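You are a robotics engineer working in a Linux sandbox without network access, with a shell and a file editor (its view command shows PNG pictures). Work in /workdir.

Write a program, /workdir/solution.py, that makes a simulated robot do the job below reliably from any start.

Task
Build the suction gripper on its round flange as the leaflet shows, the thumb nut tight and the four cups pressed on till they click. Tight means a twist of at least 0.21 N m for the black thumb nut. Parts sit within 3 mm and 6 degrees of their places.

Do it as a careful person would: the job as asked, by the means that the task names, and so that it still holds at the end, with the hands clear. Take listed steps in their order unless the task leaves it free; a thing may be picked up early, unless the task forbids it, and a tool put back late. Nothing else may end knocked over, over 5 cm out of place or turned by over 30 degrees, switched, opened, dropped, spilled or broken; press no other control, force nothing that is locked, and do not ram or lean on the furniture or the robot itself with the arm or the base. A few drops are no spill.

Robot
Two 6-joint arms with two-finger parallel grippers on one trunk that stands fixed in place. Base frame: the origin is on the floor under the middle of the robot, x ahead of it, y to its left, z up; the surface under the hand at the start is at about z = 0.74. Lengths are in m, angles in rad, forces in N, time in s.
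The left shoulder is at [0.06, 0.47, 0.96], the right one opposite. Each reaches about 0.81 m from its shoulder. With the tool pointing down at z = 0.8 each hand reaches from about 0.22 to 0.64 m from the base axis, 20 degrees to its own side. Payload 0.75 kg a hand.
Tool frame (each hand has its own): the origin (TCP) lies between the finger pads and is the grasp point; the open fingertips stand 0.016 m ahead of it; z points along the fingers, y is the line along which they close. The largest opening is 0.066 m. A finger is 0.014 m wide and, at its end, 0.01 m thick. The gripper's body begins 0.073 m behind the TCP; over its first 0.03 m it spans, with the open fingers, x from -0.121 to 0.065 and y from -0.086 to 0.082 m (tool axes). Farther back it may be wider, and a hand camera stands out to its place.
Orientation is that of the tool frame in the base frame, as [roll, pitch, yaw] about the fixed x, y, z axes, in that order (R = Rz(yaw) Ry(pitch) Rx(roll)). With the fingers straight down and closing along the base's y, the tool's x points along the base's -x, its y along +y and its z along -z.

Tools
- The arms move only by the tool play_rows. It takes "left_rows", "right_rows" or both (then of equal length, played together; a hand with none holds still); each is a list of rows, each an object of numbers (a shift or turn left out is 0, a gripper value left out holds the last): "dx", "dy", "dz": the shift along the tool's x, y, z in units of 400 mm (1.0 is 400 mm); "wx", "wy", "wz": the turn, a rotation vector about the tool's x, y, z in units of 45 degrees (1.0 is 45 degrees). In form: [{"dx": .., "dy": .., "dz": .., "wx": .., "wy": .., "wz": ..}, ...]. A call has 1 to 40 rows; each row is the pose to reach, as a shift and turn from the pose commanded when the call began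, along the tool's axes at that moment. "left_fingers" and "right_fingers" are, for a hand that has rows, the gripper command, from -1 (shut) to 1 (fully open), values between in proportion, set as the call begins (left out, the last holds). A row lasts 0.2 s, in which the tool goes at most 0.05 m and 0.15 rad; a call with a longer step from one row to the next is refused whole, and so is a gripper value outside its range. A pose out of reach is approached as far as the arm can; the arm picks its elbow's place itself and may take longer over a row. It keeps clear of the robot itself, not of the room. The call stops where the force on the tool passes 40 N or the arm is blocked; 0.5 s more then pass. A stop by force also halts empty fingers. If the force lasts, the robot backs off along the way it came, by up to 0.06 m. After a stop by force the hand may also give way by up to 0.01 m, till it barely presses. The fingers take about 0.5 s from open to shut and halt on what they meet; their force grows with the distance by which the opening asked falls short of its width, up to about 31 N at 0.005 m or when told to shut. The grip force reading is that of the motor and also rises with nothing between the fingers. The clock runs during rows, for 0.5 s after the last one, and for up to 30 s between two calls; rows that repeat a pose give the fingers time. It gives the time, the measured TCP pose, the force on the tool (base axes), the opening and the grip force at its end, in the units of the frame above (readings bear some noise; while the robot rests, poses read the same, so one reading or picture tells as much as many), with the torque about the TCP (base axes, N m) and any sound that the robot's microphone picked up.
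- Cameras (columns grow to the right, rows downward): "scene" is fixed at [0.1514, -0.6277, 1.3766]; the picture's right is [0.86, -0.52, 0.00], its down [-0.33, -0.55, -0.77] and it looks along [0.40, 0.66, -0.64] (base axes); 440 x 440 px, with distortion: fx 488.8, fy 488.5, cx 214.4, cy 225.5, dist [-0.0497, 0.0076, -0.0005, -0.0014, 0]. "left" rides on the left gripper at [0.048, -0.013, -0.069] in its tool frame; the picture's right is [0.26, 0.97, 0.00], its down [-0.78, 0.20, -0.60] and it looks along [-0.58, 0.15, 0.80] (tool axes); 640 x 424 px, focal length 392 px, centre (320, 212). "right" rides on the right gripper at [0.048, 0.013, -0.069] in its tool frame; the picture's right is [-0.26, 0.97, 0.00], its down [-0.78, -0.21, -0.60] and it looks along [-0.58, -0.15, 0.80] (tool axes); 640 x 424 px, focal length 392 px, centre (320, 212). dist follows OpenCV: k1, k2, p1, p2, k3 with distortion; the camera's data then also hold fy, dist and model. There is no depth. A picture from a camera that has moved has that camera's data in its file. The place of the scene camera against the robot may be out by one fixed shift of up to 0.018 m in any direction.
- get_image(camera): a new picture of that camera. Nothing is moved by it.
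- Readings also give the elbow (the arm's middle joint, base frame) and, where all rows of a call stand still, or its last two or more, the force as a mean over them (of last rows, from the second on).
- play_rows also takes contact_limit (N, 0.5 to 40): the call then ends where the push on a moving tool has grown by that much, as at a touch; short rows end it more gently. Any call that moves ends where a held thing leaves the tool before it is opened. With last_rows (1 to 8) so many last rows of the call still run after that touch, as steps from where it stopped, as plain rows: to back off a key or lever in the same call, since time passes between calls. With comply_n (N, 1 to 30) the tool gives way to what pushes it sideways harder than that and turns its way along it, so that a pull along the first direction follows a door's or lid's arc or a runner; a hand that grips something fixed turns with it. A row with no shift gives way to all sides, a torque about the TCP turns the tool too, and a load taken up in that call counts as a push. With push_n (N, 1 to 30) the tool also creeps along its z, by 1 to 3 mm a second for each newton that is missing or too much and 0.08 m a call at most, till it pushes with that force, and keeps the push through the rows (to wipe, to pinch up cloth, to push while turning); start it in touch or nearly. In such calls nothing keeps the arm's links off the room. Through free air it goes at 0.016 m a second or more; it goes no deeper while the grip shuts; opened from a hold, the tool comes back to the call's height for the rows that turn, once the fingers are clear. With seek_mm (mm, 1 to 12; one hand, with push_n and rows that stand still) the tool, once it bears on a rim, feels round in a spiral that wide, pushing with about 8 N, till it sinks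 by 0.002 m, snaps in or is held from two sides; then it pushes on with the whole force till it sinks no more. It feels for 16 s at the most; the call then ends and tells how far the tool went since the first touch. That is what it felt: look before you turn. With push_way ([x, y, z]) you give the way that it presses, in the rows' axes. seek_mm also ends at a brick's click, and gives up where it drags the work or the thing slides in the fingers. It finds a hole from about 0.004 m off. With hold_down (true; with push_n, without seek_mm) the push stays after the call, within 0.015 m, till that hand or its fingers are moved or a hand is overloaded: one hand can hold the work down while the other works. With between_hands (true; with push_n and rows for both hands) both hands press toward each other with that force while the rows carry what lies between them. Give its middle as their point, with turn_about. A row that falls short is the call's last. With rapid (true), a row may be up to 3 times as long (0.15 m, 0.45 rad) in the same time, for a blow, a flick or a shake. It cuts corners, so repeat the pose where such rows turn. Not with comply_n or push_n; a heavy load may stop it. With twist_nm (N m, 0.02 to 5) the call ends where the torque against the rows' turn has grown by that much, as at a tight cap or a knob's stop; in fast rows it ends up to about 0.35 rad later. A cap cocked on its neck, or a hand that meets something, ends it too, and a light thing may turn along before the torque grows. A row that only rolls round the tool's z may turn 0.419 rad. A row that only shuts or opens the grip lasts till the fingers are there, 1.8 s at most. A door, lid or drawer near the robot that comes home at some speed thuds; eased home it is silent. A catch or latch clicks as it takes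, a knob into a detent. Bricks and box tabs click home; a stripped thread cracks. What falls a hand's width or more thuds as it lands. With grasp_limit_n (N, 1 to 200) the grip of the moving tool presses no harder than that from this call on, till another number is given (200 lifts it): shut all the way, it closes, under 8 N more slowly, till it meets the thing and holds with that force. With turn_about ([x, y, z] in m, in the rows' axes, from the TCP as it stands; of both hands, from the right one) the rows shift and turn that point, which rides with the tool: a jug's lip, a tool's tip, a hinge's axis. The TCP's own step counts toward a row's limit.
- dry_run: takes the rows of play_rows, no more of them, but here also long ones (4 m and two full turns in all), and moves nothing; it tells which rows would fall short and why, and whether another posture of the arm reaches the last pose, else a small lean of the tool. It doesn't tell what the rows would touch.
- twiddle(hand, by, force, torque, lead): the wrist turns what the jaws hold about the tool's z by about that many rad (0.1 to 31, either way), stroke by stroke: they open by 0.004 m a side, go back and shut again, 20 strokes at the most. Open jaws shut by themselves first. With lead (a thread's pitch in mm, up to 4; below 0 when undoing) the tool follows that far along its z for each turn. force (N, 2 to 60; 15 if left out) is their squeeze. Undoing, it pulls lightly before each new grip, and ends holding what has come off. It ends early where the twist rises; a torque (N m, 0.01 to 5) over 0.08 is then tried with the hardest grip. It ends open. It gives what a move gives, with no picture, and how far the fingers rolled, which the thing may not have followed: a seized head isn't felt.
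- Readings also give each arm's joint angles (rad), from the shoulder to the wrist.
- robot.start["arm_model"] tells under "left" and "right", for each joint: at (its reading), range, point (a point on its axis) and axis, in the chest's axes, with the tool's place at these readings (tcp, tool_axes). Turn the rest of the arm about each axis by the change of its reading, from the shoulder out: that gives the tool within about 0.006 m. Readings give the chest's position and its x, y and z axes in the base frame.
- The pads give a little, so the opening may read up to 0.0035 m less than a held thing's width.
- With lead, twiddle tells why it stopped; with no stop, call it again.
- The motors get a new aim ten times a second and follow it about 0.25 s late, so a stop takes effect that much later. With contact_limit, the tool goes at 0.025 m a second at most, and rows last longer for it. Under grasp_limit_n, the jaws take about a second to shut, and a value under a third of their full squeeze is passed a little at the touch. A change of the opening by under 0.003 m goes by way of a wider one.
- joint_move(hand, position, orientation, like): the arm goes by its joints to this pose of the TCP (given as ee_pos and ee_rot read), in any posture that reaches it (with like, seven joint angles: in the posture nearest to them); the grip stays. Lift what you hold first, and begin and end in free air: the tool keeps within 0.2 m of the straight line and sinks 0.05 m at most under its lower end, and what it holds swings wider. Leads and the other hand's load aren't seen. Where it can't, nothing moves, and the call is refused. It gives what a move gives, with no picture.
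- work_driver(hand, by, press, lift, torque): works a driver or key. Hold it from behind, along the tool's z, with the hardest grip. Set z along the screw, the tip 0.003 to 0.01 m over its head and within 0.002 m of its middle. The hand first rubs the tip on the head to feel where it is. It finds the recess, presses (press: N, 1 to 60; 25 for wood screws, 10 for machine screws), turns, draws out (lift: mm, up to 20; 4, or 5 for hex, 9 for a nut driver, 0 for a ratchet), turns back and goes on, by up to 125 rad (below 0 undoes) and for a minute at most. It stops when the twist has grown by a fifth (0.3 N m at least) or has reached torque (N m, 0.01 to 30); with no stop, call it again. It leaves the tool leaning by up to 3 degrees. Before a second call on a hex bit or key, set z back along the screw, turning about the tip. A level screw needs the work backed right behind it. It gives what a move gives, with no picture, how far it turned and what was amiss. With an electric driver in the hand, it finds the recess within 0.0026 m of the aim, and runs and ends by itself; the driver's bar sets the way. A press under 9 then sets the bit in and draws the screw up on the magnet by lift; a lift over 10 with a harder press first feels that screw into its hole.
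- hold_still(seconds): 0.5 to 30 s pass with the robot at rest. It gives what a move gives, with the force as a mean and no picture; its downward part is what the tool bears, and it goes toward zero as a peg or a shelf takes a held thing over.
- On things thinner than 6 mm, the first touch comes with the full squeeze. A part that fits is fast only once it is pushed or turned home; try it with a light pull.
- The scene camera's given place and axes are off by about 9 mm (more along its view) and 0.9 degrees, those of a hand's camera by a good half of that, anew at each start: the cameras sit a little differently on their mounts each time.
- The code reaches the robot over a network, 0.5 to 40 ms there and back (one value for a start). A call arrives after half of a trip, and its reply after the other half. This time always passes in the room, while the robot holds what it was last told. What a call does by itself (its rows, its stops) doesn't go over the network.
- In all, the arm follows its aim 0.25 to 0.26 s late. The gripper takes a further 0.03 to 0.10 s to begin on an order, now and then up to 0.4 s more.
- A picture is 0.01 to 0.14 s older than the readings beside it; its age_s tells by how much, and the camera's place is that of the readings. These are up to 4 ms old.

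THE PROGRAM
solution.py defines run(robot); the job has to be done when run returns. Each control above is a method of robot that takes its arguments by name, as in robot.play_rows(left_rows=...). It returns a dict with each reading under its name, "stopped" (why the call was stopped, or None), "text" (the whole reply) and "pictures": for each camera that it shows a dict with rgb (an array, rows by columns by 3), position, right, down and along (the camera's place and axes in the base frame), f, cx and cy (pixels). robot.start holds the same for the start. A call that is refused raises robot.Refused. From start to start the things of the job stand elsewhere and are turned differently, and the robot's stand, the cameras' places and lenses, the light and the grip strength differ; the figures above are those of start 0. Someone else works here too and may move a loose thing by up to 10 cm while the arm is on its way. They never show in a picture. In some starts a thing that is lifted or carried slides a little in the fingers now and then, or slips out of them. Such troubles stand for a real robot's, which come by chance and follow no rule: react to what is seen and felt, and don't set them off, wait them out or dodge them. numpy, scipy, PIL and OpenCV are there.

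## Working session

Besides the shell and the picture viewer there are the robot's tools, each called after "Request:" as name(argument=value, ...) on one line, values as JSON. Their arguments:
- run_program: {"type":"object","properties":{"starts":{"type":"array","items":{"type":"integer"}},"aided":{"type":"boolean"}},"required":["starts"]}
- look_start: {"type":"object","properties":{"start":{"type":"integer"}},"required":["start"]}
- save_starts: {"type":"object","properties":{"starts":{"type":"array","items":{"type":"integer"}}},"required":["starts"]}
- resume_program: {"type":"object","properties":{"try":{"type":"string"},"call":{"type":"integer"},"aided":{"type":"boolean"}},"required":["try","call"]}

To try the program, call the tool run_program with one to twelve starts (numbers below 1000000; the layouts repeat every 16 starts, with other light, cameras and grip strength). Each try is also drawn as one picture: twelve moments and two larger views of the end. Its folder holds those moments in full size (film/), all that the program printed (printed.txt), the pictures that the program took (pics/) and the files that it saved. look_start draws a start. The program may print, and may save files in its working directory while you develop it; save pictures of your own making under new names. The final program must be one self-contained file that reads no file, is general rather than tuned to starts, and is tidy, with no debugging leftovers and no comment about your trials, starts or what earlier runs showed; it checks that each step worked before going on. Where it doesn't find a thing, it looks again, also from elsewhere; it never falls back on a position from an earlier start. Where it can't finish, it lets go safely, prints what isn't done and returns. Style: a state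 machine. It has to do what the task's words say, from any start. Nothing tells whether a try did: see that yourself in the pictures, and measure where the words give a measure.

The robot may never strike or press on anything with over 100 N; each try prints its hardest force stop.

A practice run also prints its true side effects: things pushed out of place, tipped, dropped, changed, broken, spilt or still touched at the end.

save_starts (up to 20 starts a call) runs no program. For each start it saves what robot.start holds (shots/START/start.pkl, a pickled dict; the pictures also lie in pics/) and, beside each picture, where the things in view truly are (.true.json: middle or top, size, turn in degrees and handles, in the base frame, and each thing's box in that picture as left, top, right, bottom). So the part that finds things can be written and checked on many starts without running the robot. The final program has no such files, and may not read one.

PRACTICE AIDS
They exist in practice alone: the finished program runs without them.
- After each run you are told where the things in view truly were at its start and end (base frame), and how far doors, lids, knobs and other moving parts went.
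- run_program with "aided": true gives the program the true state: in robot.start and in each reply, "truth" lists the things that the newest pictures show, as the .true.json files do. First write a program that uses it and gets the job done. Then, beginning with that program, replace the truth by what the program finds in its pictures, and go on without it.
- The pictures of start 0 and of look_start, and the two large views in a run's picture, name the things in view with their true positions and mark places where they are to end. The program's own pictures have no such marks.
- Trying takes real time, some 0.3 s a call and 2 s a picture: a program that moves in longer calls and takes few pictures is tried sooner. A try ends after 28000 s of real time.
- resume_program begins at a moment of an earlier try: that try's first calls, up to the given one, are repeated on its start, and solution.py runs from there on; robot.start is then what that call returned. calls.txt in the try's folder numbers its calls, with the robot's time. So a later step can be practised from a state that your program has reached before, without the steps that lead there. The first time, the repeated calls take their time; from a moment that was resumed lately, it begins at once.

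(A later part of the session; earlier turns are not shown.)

```bash
cd /workdir; ls; wc -l src/*.py; ls dev
```

```text
built_028.py
dev
final.py
pics
runs
shots
show.py
solution.py
src
src_021
src_023
src_024
src_025
src_027
start0
   150 src/a_math.py
   211 src/b_shapes.py
   264 src/c_view.py
   262 src/f_arm.py
   432 src/g_scene.py
   522 src/h_plan.py
   643 src/k_job.py
  2484 total
G.pkl
__pycache__
_a.py
_e.py
ba.py
ba2.py
ba_004_start0.pkl
ba_004_start2.pkl
ba_004_start4.pkl
br.sh
build.py
c1.py
c2.py
core.py
cov.py
crop.py
crop2.py
ed.py
f1.py
f2.py
fr1.py
fr2.py
fr3.py
fr4.py
geo.py
h1.py
h2.py
h3.py
h4.py
h5.py
k2.pkl
k2.py
k3.pkl
k3.py
k4.py
kfit.py
kin0.py
lg.sh
m1.py
maps.py
mk.py
n1.py
o0.txt
o1.txt
o2.txt
o4.txt
odd.sh
p1.py
p2.py
p3.py
p4.py
q1.py
q2.py
q3.py
q4.py
q5.py
s1.py
s2.py
s3.py
s4.py
s5.py
s6.py
s7.py
s8.py
scene1.pkl
scene16.pkl
scene19.pkl
scene21.pkl
scene22.pkl
scene23.pkl
scene26.pkl
scene27.pkl
scene28.pkl
scene29.pkl
scene30.pkl
scene31.pkl
sheet.py
snaps.py
t1.py
t2.py
v1.py
wrap.py
wrap_drop.py
x1.py
x2.py
xlib.py
z1.py
z2.py
z3.py
z4.py
zoom.py
```

```bash
cd /workdir; cat src/k_job.py
```

```text
# ---------------------------------------------------------------- the job

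# Where the left hand looks from (x, y, z, lean and roll in degrees); the right one mirrors it.
ROUNDS = [[(270, 320, 940, -15, 30), (280, 360, 920, -20, -45), (380, 230, 960, 5, -95), (470, 310, 900, -20, 30),
           (420, 120, 920, -20, 30), (500, 40, 930, 25, 105), (270, 30, 930, -15, -15)],
          [(300, 380, 960, -10, 100), (330, 300, 950, -5, -150), (450, 330, 930, -10, -30), (520, 220, 920, 0, 0),
           (400, 160, 950, 0, 150), (440, 50, 920, 5, -40), (320, 80, 940, 0, -120)]]
PARK = (300, 400, 1000, 0, 0)
SLIDES = np.array([(x, 0, z) for x in np.arange(-4.0, 5) for z in np.arange(-8.0, 11)])    # of a thing in the fingers
ROCKS = np.array([(x, y, 0) for x in np.linspace(-0.16, 0.16, 5) for y in np.linspace(-0.16, 0.16, 5)])     # of a cup
SPARE_ERRANDS = 10      # for the parts of one kind, beyond the three that each may need
MOST_STEPS = 1500
STEP = 2.5          # by which a part is lowered into its seat
STROKE = 5.4        # how far the hand rolls with the nut in one grip
SNUG, TIGHT = 0.13, 0.3     # twists in N m as they are read, which is some 0.04 more than reaches the nut


class Job:
    """The state machine. Each state is a method that does one step, checks it and returns the next state."""

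    def __init__(self, robot):
        self.robot = robot
        self.arms = {side: Arm(robot, side) for side in SHOULDER}
        self.scene = Scene(self.arms)
        self.planner = Planner(self.scene)
        self.seats = leaflet()
        self.errand = Errand()
        self.goal = Stance()        # where the held thing is to go
        self.hold = None            # its pose in the tool frame, as last measured
        self.gripped = None         # and as the fingers shut on it
        self.width = 0.0
        self.tries = 0              # to put it in its seat
        self.errands = Counter()    # how many were begun for each kind of part
        self.moves = Counter()      # how often each thing was put elsewhere on the table
        self.twists = []            # that the nut was given once it was down
        self.last_seen = None       # where a missing thing was
        self.searches = 0
        self.trouble = None

    def run(self):
        state = self.survey
        for _ in range(MOST_STEPS):
            log("==", state.__name__, self.robot.n, 't %.0f' % self.robot.t)  # dev
            try:
                state = state()
            except (self.robot.Refused, np.linalg.LinAlgError) as error:
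                import traceback; log(traceback.format_exc())  # dev
                self.trouble = str(error)
                for arm in self.arms.values():
                    arm.aim = arm.joints
                state = self.choose if self.hold is None else self.put_back
            if state is None:
                break
        undone = ", ".join(seat.kind for seat in self.seats if not seat.fast)
        print(f"Not done: {undone} ({self.trouble})." if undone else "The suction gripper is built.")
        if self.twists and max(self.twists) < TIGHT:
            print(f"The thumb nut may not be tight: the twist read only {max(self.twists):.2f} N m.")

    @property
    def arm(self):
        return self.errand.arm

    @property
    def thing(self):
        return self.errand.thing

    @property
    def flange(self):
        return self.scene.all("flange")[0]

    def loose(self, kind):
        return [thing for thing in self.scene.all(kind) if thing not in self.flange.group]

    def nearest_arm(self, point):
        return min(self.arms.values(), key=lambda arm: reach_of(arm, point[:2]))

    # moving and looking

    def station(self, arm, x, y, z, lean, roll):
        side = 1 if arm.side == "left" else -1
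        return arm.facing((x, side * y, z), deg(lean), deg(side * roll))

    def fly(self, arm, T, opening=None):
        """Takes the hand to T over the things. Returns whether it got there, and with what it held."""
        for clearance in (70, 100, 130):
            arrived = arm.move(*self.planner.way(arm, T, clearance + (25 if arm.load else 0)), opening=opening)
            if not arrived: log('  flight stopped', arm.reply['stopped'], state(arm))  # dev
            if arrived or self.slipped():
                return arrived and not self.slipped()
        return False

    def park(self, arm):
        T = self.station(arm, *PARK)
        if norm(gap(arm.tool, T)[:3]) > 40:
            self.fly(arm, T)

    def travel(self, arm, T, opening=None):
        for other in self.arms.values():
            if other is not arm:
                self.park(other)
        return self.fly(arm, T, opening)

    def slipped(self):
        return self.hold is not None and abs(self.arm.opening - self.width) > 2.5

    def look(self, arm):
        """A picture. If that hand holds a thing, it is measured in the fingers and then blanked out."""
        view = arm.look()
        if self.hold is not None and arm is self.arm:
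            thing = self.thing
            thing.put(view.tool @ self.gripped)
            spread, margin, tilts = (ROCKING, 0.05, ROCKS) if thing.kind == "cup" else (IN_HAND, 0.15, np.zeros((1, 3)))
            self.gripped = inv(view.tool) @ refit(thing, [view], thing.group, SLIDES, spread, margin,
                                                  view.tool[:3, :3], self.errand.grasp.spot, tilts)
            log('  in hand', gap(self.errand.grasp.hold @ pose(None, self.errand.grasp.spot), inv(view.tool) @ thing.pose @ pose(None, self.errand.grasp.spot)), 'w %.1f' % arm.opening)  # dev
            self.hold = inv(view.tool) @ thing.pose
            keep(view, self.scene.things + thing.group)  # dev
            view.cover(thing.group)
        return view

    def look_round(self, stations):
        views = []
        for arm in self.arms.values():
            for station in stations:
                self.travel(arm, self.station(arm, *station), None if self.hold is not None else WIDEST)
                views.append(self.look(arm))
        return views

    def look_at(self, target, distance=270.0, arm=None):
        """Views of a place from three sides."""
        arm = arm or self.nearest_arm(target)
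        views = []
        for roll in (-70, 0, 70):
            self.travel(arm, self.planner.viewpoint(arm, target, deg(roll), distance),
                        None if self.hold is not None else WIDEST)
            views.append(self.look(arm))
        return views

    def view_work(self, arm=None):
        """Finds the flange again, with all that is on it. Returns close views of it, or none if it isn't found."""
        for _ in range(2):
            views = self.look_at(self.flange.middle, 200.0, arm)
            before = self.flange.pose  # dev
            if self.scene.regain(self.flange, views):
                self.scene.fit_frame(views)
                log('  work', gap(before, self.flange.pose)[[0, 1, 2, 5]], 'sup %.2f' % support(self.flange, views, self.scene.things)[0])  # dev
                for v in views: keep(v, self.scene.things)  # dev
                return views
            for v in views: keep(v, self.scene.things)  # dev
            log('  work not found')  # dev
            if not any(self.scene.regain(self.flange, self.look_round(stations)) for stations in ROUNDS):
                break
        return []

    def sight_base(self, view):
        """Corrects the flange's pose by the view. Returns False if that shows it to be gone."""
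        before = self.flange.pose  # dev
        there = self.scene.follow_up(self.flange, [view])
        log('  flange', there, gap(before, self.flange.pose)[[0, 1, 2, 5]], 'sup %.2f' % support(self.flange, [view], self.scene.things)[0])  # dev
        if there:
            self.scene.fit_frame([view])
        return there or shown(self.flange, view, self.scene.things)[0] < FEW

    def look_past(self):
        """A picture of the flange, with the held part moved aside for it if that is in the way."""
        arm, start, view = self.arm, self.arm.tool, self.look(self.arm)
        if shown(self.flange, view, self.scene.things)[0] < FEW:
            sides = grid(60, 20)
            sides = sides[sides[:, 0] <= 20]
            aside = sides[shown(self.flange, view, self.scene.things, -sides).argmax()] + 10 * UP
            log('  aside', aside)  # dev
            arm.move(drawn_in(arm, shifted(start, aside), FARTHEST_WRIST))
            view = self.look(arm)
            arm.move(start)
        return view

    def lose(self, thing):
        """The state that looks for a thing which isn't where it was."""
        if thing.kind == "flange":
            return self.find_base
        if thing in self.scene.things:
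            self.scene.things.remove(thing)
        self.last_seen, self.searches = thing.middle, 0
        return self.find

    def let_go(self, opening):
        """Opens the fingers and draws them back."""
        self.hold, self.arm.load = None, 0.0
        self.arm.grip(opening)
        for distance in (15, 45):
            self.arm.move(backed(self.arm.tool, distance), pace=15)

    # states: finding things and planning

    def survey(self):
        """Looks round the table, a second time from other sides if a thing is missing."""
        views = [arm.view(self.robot.start["pictures"][side]) for side, arm in self.arms.items()]
        for arm in self.arms.values():
            arm.jump(self.station(arm, *PARK))
        for stations in ROUNDS:
            views += self.look_round(stations)
            self.scene.study(views)
            for t in self.scene.things: log('  ', t.kind, t.middle.round(1), 'lean %.0f' % math.degrees(lean_of(t.pose)))  # dev
            if not self.scene.missing():
                break
        return self.choose

    def find(self):
        """Looks for what is missing: near where it was, then all over the table, then from other sides."""
        if self.searches:
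            views = self.look_round(ROUNDS[(self.searches - 1) % 2])
        else:
            views = self.look_at(np.r_[self.last_seen[:2], TABLE])
        self.scene.review(views)
        for view in views:
            view.explain(self.scene.things)
        known = list(self.scene.things)  # dev
        for kind in self.scene.missing():
            self.scene.search(kind, views)
        for kind in self.scene.missing():
            if kind in GRASPS and self.scene.all("flange"):
                self.scene.search_flange(kind, views)
        for thing in self.scene.things[len(known):]:  # dev
            log('   found', thing.kind, thing.middle.round(1), 'lean %.0f' % math.degrees(lean_of(thing.pose)))  # dev
        for v in views: keep(v, self.scene.things)  # dev
        self.searches += 1
        return self.find if self.scene.missing() and self.searches < 3 else self.choose

    def find_base(self):
        return self.choose if self.view_work() else self.give_up("the flange is not seen standing anywhere")

    def choose(self):
        """Picks the next step of the leaflet and an errand that serves it."""
        seat = next((seat for seat in self.seats if not seat.fast), None)
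        if seat is None:
            return self.inspect
        self.errands[seat.kind] += 1
        if not self.scene.all("flange") or not (seat.part or self.loose(seat.kind)):
            return self.give_up("a part is nowhere to be seen")
        if self.errands[seat.kind] > 3 * KINDS[seat.kind].count + SPARE_ERRANDS:
            return self.give_up(f"the {seat.kind} would not go on")
        dump(self)  # dev
        if seat.part and seat.kind == "cup":
            self.errand = replace(self.planner.pressing(seat.part), seat=seat)
            return self.press
        self.errand = self.plan(seat)
        log('  errand', desc(self.errand))  # dev
        if self.errand.cost < math.inf:
            return self.approach
        if seat.part:
            self.errand, self.tries = Errand(arm=self.nearest_arm(seat.part.middle), thing=seat.part, seat=seat), 0
            return self.screw
        return self.give_up(f"no hand can take the {seat.kind} to its place")

    def plan(self, seat):
        planner, flange, errand = self.planner, self.flange, Errand()
        far = reach_of(self.nearest_arm(flange.middle), flange.middle[:2]) > 560
        if self.moves[flange] < (3 if far else 0 if flange.riders else 1):
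            errand = planner.move_flange([part for kind in GRASPS for part in self.loose(kind)])
        if errand.cost < math.inf or seat.part:
            return errand
        things = self.loose(seat.kind)
        seats = [other for other in self.seats if other.kind == seat.kind and not other.part]
        errand = planner.direct(things, seats)
        for worth_it, extra, helps in ((EASY, 1, [lambda thing: planner.bring(thing, seats)]),
                                       (HARD, EASY, [planner.make_room, planner.shove,
                                                     lambda thing: planner.fetch_flange(thing, seats),
                                                     lambda thing: planner.drag_flange(thing, seats)])):
            for find_help, thing in product(helps if errand.cost > worth_it else (), things):
                other = find_help(thing)
                log('    so far', desc(errand), '| other', desc(other))  # dev
                errand = cheapest([errand, replace(other, cost=other.cost + extra + 6 * self.moves[other.thing])])
        return errand

    # states: taking a thing

    def approach(self):
        """Brings the hand over the thing and looks till that is seen to lie still."""
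        arm, thing, take = self.arm, self.thing, self.errand.take
        if take.thing is not None and not thing.riders:
            thing.pose = take.thing
        planned, offset = thing.middle, inv(thing.pose) @ take.tool
        standoff, opening = (0, take.opening) if self.errand.grasp else (STANDOFF, WIDEST)
        for distance in (60, 30, 28, 26):
            if not self.travel(arm, backed(take.tool, distance + standoff), opening):
                self.planner.tried.append(take.tool)
                return self.lose(thing)
            before = thing.middle
            view = self.look(arm)
            there = self.scene.track(thing, [view])
            log('  seen', there, (thing.middle - before).round(1), 'sup %.2f' % support(thing, [view], self.scene.things)[0]); keep(view, self.scene.things)  # dev
            if not there:
                self.scene.glaring.append(thing.middle)
                return self.lose(thing)
            if norm(thing.middle - planned) > 5:
                break
            take.tool, take.thing = self.planner.over_floor(thing.pose @ offset, take.opening)[0], thing.pose
            if distance < 60 and norm(thing.middle - before) < 1.5:
                return self.grasp if self.errand.grasp else self.shove
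        return self.choose

    def lower(self, T, steps, way):
        """Brings the hand down to T along that way, in steps that take up its errors, or till it meets something.
< truncated lines 306-321 >
...give:
            arm.grip(0)
            log('  shut', err(arm, take.tool), state(arm))  # dev
            if grasp.fits(arm.opening):
                planned, found = inv(take.tool) @ thing.pose, inv(arm.tool) @ thing.pose
                self.hold = self.gripped = shifted(planned, (found - planned)[:3, 3] * (1, 0, 1))
                self.width, self.tries, arm.clicked = arm.opening, 0, False
                self.scene.things = [other for other in self.scene.things if other not in thing.group]
                return self.drag if thing.kind == "flange" else self.lift
        self.planner.tried.append(take.tool)
        self.let_go(take.opening)
        return self.lose(thing)

    def drag(self):
        """Slides the flange over the mat: out of the way, or nearer if it is too far out for the arm to lift."""
        arm, errand = self.arm, self.errand
        shift = self.planner.drag_in(arm, self.thing, arm.tool) if errand.shift is None else errand.shift
        log('  drag', shift, leverage(arm, arm.tool))  # dev
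        arm.load, errand.take.thing = FLANGE_WEIGHT, shifted(errand.take.thing, shift)
        if shift.any():
            arm.move(shifted(arm.tool, shift), pace=8)
        self.goal = errand.take
        return self.lift if errand.shift is None else self.leave

    def lift(self):
        arm = self.arm
        for height in (20, 40):
            if not self.slipped():
                arm.move(drawn_in(arm, shifted(arm.tool, UP * height), FARTHEST_WRIST), pace=height / 2)
        if self.slipped():
            return self.recover
        self.look(arm)
        return self.aim

    def aim(self):
        """Works out how the hand is to bring the thing where it goes, as it now holds it."""
        arm, errand = self.arm, self.errand
        grasp = replace(errand.grasp, hold=self.hold)
        if errand.seat:
            self.goal = self.planner.mounting(arm, self.thing, grasp, errand.seat)
        else:
            self.goal = self.planner.leaving(arm, self.thing, grasp, errand.spot, errand.attitudes)
        if self.goal.tool is None:
            return self.put_back
        return self.align if errand.seat else self.set_down

    def shove(self):
        arm, start = self.arm, self.errand.take.tool
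        self.planner.tried.append(start)
        arm.grip(0)
        if self.lower(start, (30, 10, 3), start[:3, 2]) < 3:
            for share in (0.25, 0.5, 0.75, 1):
                if not arm.move(shifted(start, share * self.errand.shift), pace=5, contact_limit=15):
                    break
                log('    shove', err(arm, shifted(start, share * self.errand.shift)), state(arm))  # dev
        arm.move(backed(arm.tool, 60), pace=15)
        return self.lose(self.thing)

    def recover(self):
        """The thing has left the fingers, or has turned in them."""
        arm, thing = self.arm, self.thing
        log('  slipped', state(arm))  # dev
        if arm.opening > 2:
            self.width = arm.opening
            return self.put_back
        if self.errand.seat and norm(self.off_seat()[:2]) < 12:
            self.goal.opening = WIDEST
            return self.release
        T = arm.tool @ self.hold
        thing.put(pose(rot_z(heading(T[:3, 0])), np.r_[T[:2, 3], TABLE]))
        self.scene.things += thing.group
        self.let_go(WIDEST)
        return self.lose(thing)

    # states: putting it down

    def put_back(self):
        self.goal = self.errand.take
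        self.planner.tried.append(self.goal.tool)
        return self.set_down

    def set_down(self):
        arm, goal = self.arm, self.goal
        if not self.travel(arm, shifted(goal.thing @ inv(self.hold), UP * 40)):
            if self.slipped():
                return self.recover
            if goal is not self.errand.take:
                return self.put_back
        self.look(arm)
        self.lower(self.planner.over_floor(goal.thing @ inv(self.hold), self.width)[0], (30, 21, 13, 7, 3), -UP)
        return self.leave

    def leave(self):
        """Lets the thing go on the table and looks whether it stands there."""
        arm, thing, goal = self.arm, self.thing, self.goal
        self.moves[thing] += 1
        thing.put(pose(goal.thing[:3, :3], np.r_[(arm.tool @ self.hold)[:2, 3], goal.thing[2, 3]]))
        thing.tipped = lean_of(thing.pose) > 0.05
        self.scene.things += thing.group
        self.let_go(goal.opening)
        view = self.look(arm)
        before = thing.middle  # dev
        there = self.scene.track(thing, [view])
        log('  set down', there, (thing.middle - before).round(1), 'sup %.2f' % support(thing, [view], self.scene.things)[0]); keep(view, self.scene.things)  # dev
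        return self.choose if there and abs(thing.pose[2, 2]) > 0.99 else self.lose(thing)

    # states: mounting it

    def over_seat(self, height):
        """The pose of the hand that has the held part this high above its seat."""
        seat = self.planner.seat_pose(self.errand.seat)
        turn = heading(self.goal.thing[:3, 0]) - heading(seat[:3, 0])
        turn -= wrap(turn, math.pi) if self.thing.shape.period else 0
        return shifted(seat, UP * height) @ pose(rot_z(turn)) @ inv(self.hold)

    def off_seat(self):
        """How the held part is shifted from its seat."""
        return (self.arm.tool @ self.hold - self.planner.seat_pose(self.errand.seat))[:3, 3]

    def align(self):
        """Brings the part over its seat, measuring both in the same pictures."""
        arm, seat = self.arm, self.errand.seat
        self.tries += 1
        if self.tries > 4:
            return self.put_back
        for height in (35, 14):
            if not self.travel(arm, self.over_seat(seat.entry + height)):
                return self.recover if self.slipped() else self.align
            if not self.sight_base(self.look_past() if height == 35 else self.look(arm)):
                found = self.view_work(arm)
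                return self.recover if self.slipped() else self.aim if found else self.put_back
        return self.hover

    def hover(self):
        """Lowers the part till it is just over the rim."""
        arm, entry = self.arm, self.errand.seat.entry
        arm.move(self.over_seat(entry + 9), pace=8)
        for height in (6, 4, 2.5, 2, 2, 2):
            arm.steer(self.over_seat(entry + height), self.hold[:3, 3])
            log('    down', height, err(arm, self.over_seat(entry + height), self.hold[:3, 3]), 'fz %.1f' % arm.force[2])  # dev
            if self.off_seat()[2] < entry + 3.5 and norm(self.off_seat()[:2]) < 0.5:
                break
        return self.insert

    def wiggle(self, stalls, inside):
        """Swings for a part that has got stuck so many times: ever wider rings over a rim, small ones once it is in."""
        turns = np.arange(12) * 2 * math.pi / 10 + stalls
        radius = (1.0 if inside else 0.5 + 0.7 * stalls) * np.minimum(np.arange(12)[::-1], 1)
        yaw = 0.02 * stalls * np.sin(1.5 * turns) * np.sign(radius) * bool(self.thing.shape.period)
        return np.c_[radius * np.cos(turns), radius * np.sin(turns), np.zeros((12, 3)), yaw]

    def insert(self):
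        """Lowers the part step by step under a light push, and wiggles it wherever it gets stuck."""
        arm, seat = self.arm, self.errand.seat
        arm.clicked, stalls, inside = False, 0, False
        for _ in range(40):
            height = self.off_seat()[2]
            if not inside and height < seat.entry - 3.5:
                inside = True
                self.flange.put(shifted(self.flange.pose, self.off_seat() * (1, 1, 0)))
            push = 4.0 * stalls if inside and seat.kind == "cup" else 0.0
            swings = self.wiggle(stalls, inside) if stalls else np.zeros((1, 6))
            arm.steer(self.over_seat(height - STEP), self.hold[:3, 3], push, swings)
            log('  step', stalls, err(arm, self.over_seat(0), self.hold[:3, 3]), state(arm), tail(arm))  # dev
            height, sunk = self.off_seat()[2], height - self.off_seat()[2]
            stalls = stalls + 1 if sunk < 0.4 * STEP and arm.force[2] > TOUCHING else 0
            if self.slipped():
                return self.recover
            if seat.kind == "cup" and (arm.clicked or stalls > 1 and height < seat.enough):
                return self.release
            if FORCE.get('loose') and seat.kind == 'cup' and height < 4: FORCE['loose'] -= 1; return self.release  # dev
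            if stalls > 4 or height < (-5 if seat.kind == "cup" else seat.enough if stalls else 2):
                break
        return self.draw_out if seat.kind == "cup" else self.judge

    def judge(self):
        """Looks whether the part has gone far enough into its seat to be let go."""
        seat = self.errand.seat
        seen = self.sight_base(self.look(self.arm))
        off = self.off_seat()
        log('  off', off.round(1))  # dev
        if off[2] > seat.enough or norm(off[:2]) > 3.5 or not seen and self.tries < 3:
            return self.draw_out
        if seat.kind == "nut" and off[2] < 3:
            return self.turn_over
        return self.release

    def draw_out(self):
        arm = self.arm
        for height in (0.5, 1):
            arm.move(shifted(arm.tool, UP * height * max(self.errand.seat.entry + 12 - self.off_seat()[2], 0)), pace=6)
        return self.align

    def turn_over(self):
        """A nut that slides down the stud without catching is upside down; it goes back to the table to be righted."""
        self.draw_out()
        take, flip = self.errand.take, flipped(self.thing.kind)
        self.hold, self.gripped, take.thing = self.hold @ flip, self.gripped @ flip, take.thing @ flip
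        return self.put_back

    def release(self):
        """Lets the part go and checks that it is in its seat."""
        arm, thing, seat = self.arm, self.thing, self.errand.seat
        self.let_go(self.goal.opening)
        thing.pose, thing.tipped = self.planner.seat_pose(seat), False
        self.scene.things.append(thing)
        self.flange.riders.append(thing)
        self.planner.tried.clear()
        seat.part, seat.fast = thing, arm.clicked if seat.kind == "cup" else seat.kind != "nut"
        return self.check([seat], arm) or self.choose

    def check(self, seats, arm=None):
        """Looks at the parts in these seats, twice if need be. Returns the state that deals with one that is amiss."""
        for _ in range(2):
            views = self.view_work(arm)
            heights = {seat: self.height_of(seat, views) for seat in seats}
            log('  CHECK', [(seat.kind, round(h, 1)) for seat, h in heights.items()])  # dev
            seats = [seat for seat in seats if heights[seat] > seat.rests]
            if not seats:
                return None
        part = self.vacate(seats[0])
        return self.choose if heights[seats[0]] < math.inf else self.lose(part)

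    def vacate(self, seat):
        """Counts the part in that seat as loose again, and returns it."""
        part, seat.part, seat.fast = seat.part, None, False
        self.flange.riders.remove(part)
        return part

    def height_of(self, seat, views):
        """How far above its seat the views show the part; infinite if they don't show it there."""
        seat.part.pose = self.planner.seat_pose(seat)
        return self.scene.height_over(seat.part, views, seat.entry + 4)

    def press(self):
        """Presses with the shut fingers on a cup that sits loose on its barb, till it clicks."""
        arm, cup, seat = self.arm, self.thing, self.errand.seat
        offset, arm.clicked, push = inv(cup.pose) @ self.errand.take.tool, False, 0
        if self.travel(arm, backed(cup.pose @ offset, 30), WIDEST) and self.sight_base(self.look(arm)):
            arm.grip(0)
            T = cup.pose @ offset
            self.lower(T, (10, 3), -UP)
            while not arm.clicked and push <= 12 and arm.tool[2, 3] > T[2, 3] - 16:
                height = arm.tool[2, 3]
                arm.steer(shifted(T, UP * (height - STEP - T[2, 3])), TIP, push)
                log('  press', push, err(arm, T), state(arm), tail(arm))  # dev
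                push += 3 * (arm.tool[2, 3] > height - 0.4 * STEP)
            arm.move(shifted(arm.tool, UP * 40), pace=10)
        seat.fast = arm.clicked
        return self.choose if seat.fast else self.lose(self.vacate(seat))

    # states: the nut

    def around_nut(self):
        """The pose for a stroke, with the hand rolled back as far as it goes."""
        q = self.arm.joints_for(pose(None, self.planner.seat_pose(self.errand.seat)[:3, 3]) @ inv(SCREWING.hold))
        return self.arm.tool_at(np.r_[q[:5], -STROKE / 2])

    def grip_nut(self):
        """Looks at the nut and shuts the fingers on it. Returns whether they hold it."""
        arm = self.arm
        self.tries += 1
        if not self.travel(arm, backed(self.around_nut(), 30), SCREWING.width + 16):
            return False
        if not self.sight_base(self.look(arm)):
            self.view_work(arm)
            return False
        if self.lower(self.around_nut(), (10, 3), -UP) < 3:
            arm.grip(0)
            log('  shut', err(arm, self.around_nut()), state(arm))  # dev
            if SCREWING.fits(arm.opening):
                return True
        self.leave_nut()
        return False

    def leave_nut(self):
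        self.arm.grip(SCREWING.width + 16)
        self.arm.move(backed(self.arm.tool, 30), pace=15)

    def screw(self):
        """Turns the nut down by one stroke, or till the twist rises while the wrist has room to tighten it."""
        if self.tries > 16:
            return self.check([self.errand.seat], self.arm) or self.choose
        if self.grip_nut():
            for quarters_left in (3, 2, 1, 0):
                if self.arm.roll(STROKE / 4, 0.14, 4) > SNUG and quarters_left:
                    return self.tighten
            self.leave_nut()
        return self.screw

    def tighten(self):
        """Twists the nut tight, pressing the flange ever harder onto the mat so that it doesn't turn along."""
        arm, seat = self.arm, self.errand.seat
        for push in (8, 13, 17):
            twist = arm.roll(0.4, 0.05, push)
            if not SNUG < twist < TIGHT:
                break
        self.leave_nut()
        if twist < SNUG:
            return self.screw
        height = self.height_of(seat, self.view_work(arm))
        log('  TIGHT', twist, height)  # dev
        if height < 2.5:
            self.twists.append(twist)
            seat.fast = twist >= TIGHT or len(self.twists) > 2
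        return self.choose

    # states: the end

    def inspect(self):
        return self.check([seat for seat in self.seats if seat.kind in ("frame", "nut", "cup")]) or self.finish

    def give_up(self, why):
        self.trouble = why
        return self.finish

    def finish(self):
        for arm in self.arms.values():
            self.park(arm)


def run(robot):
    Job(robot).run()
```

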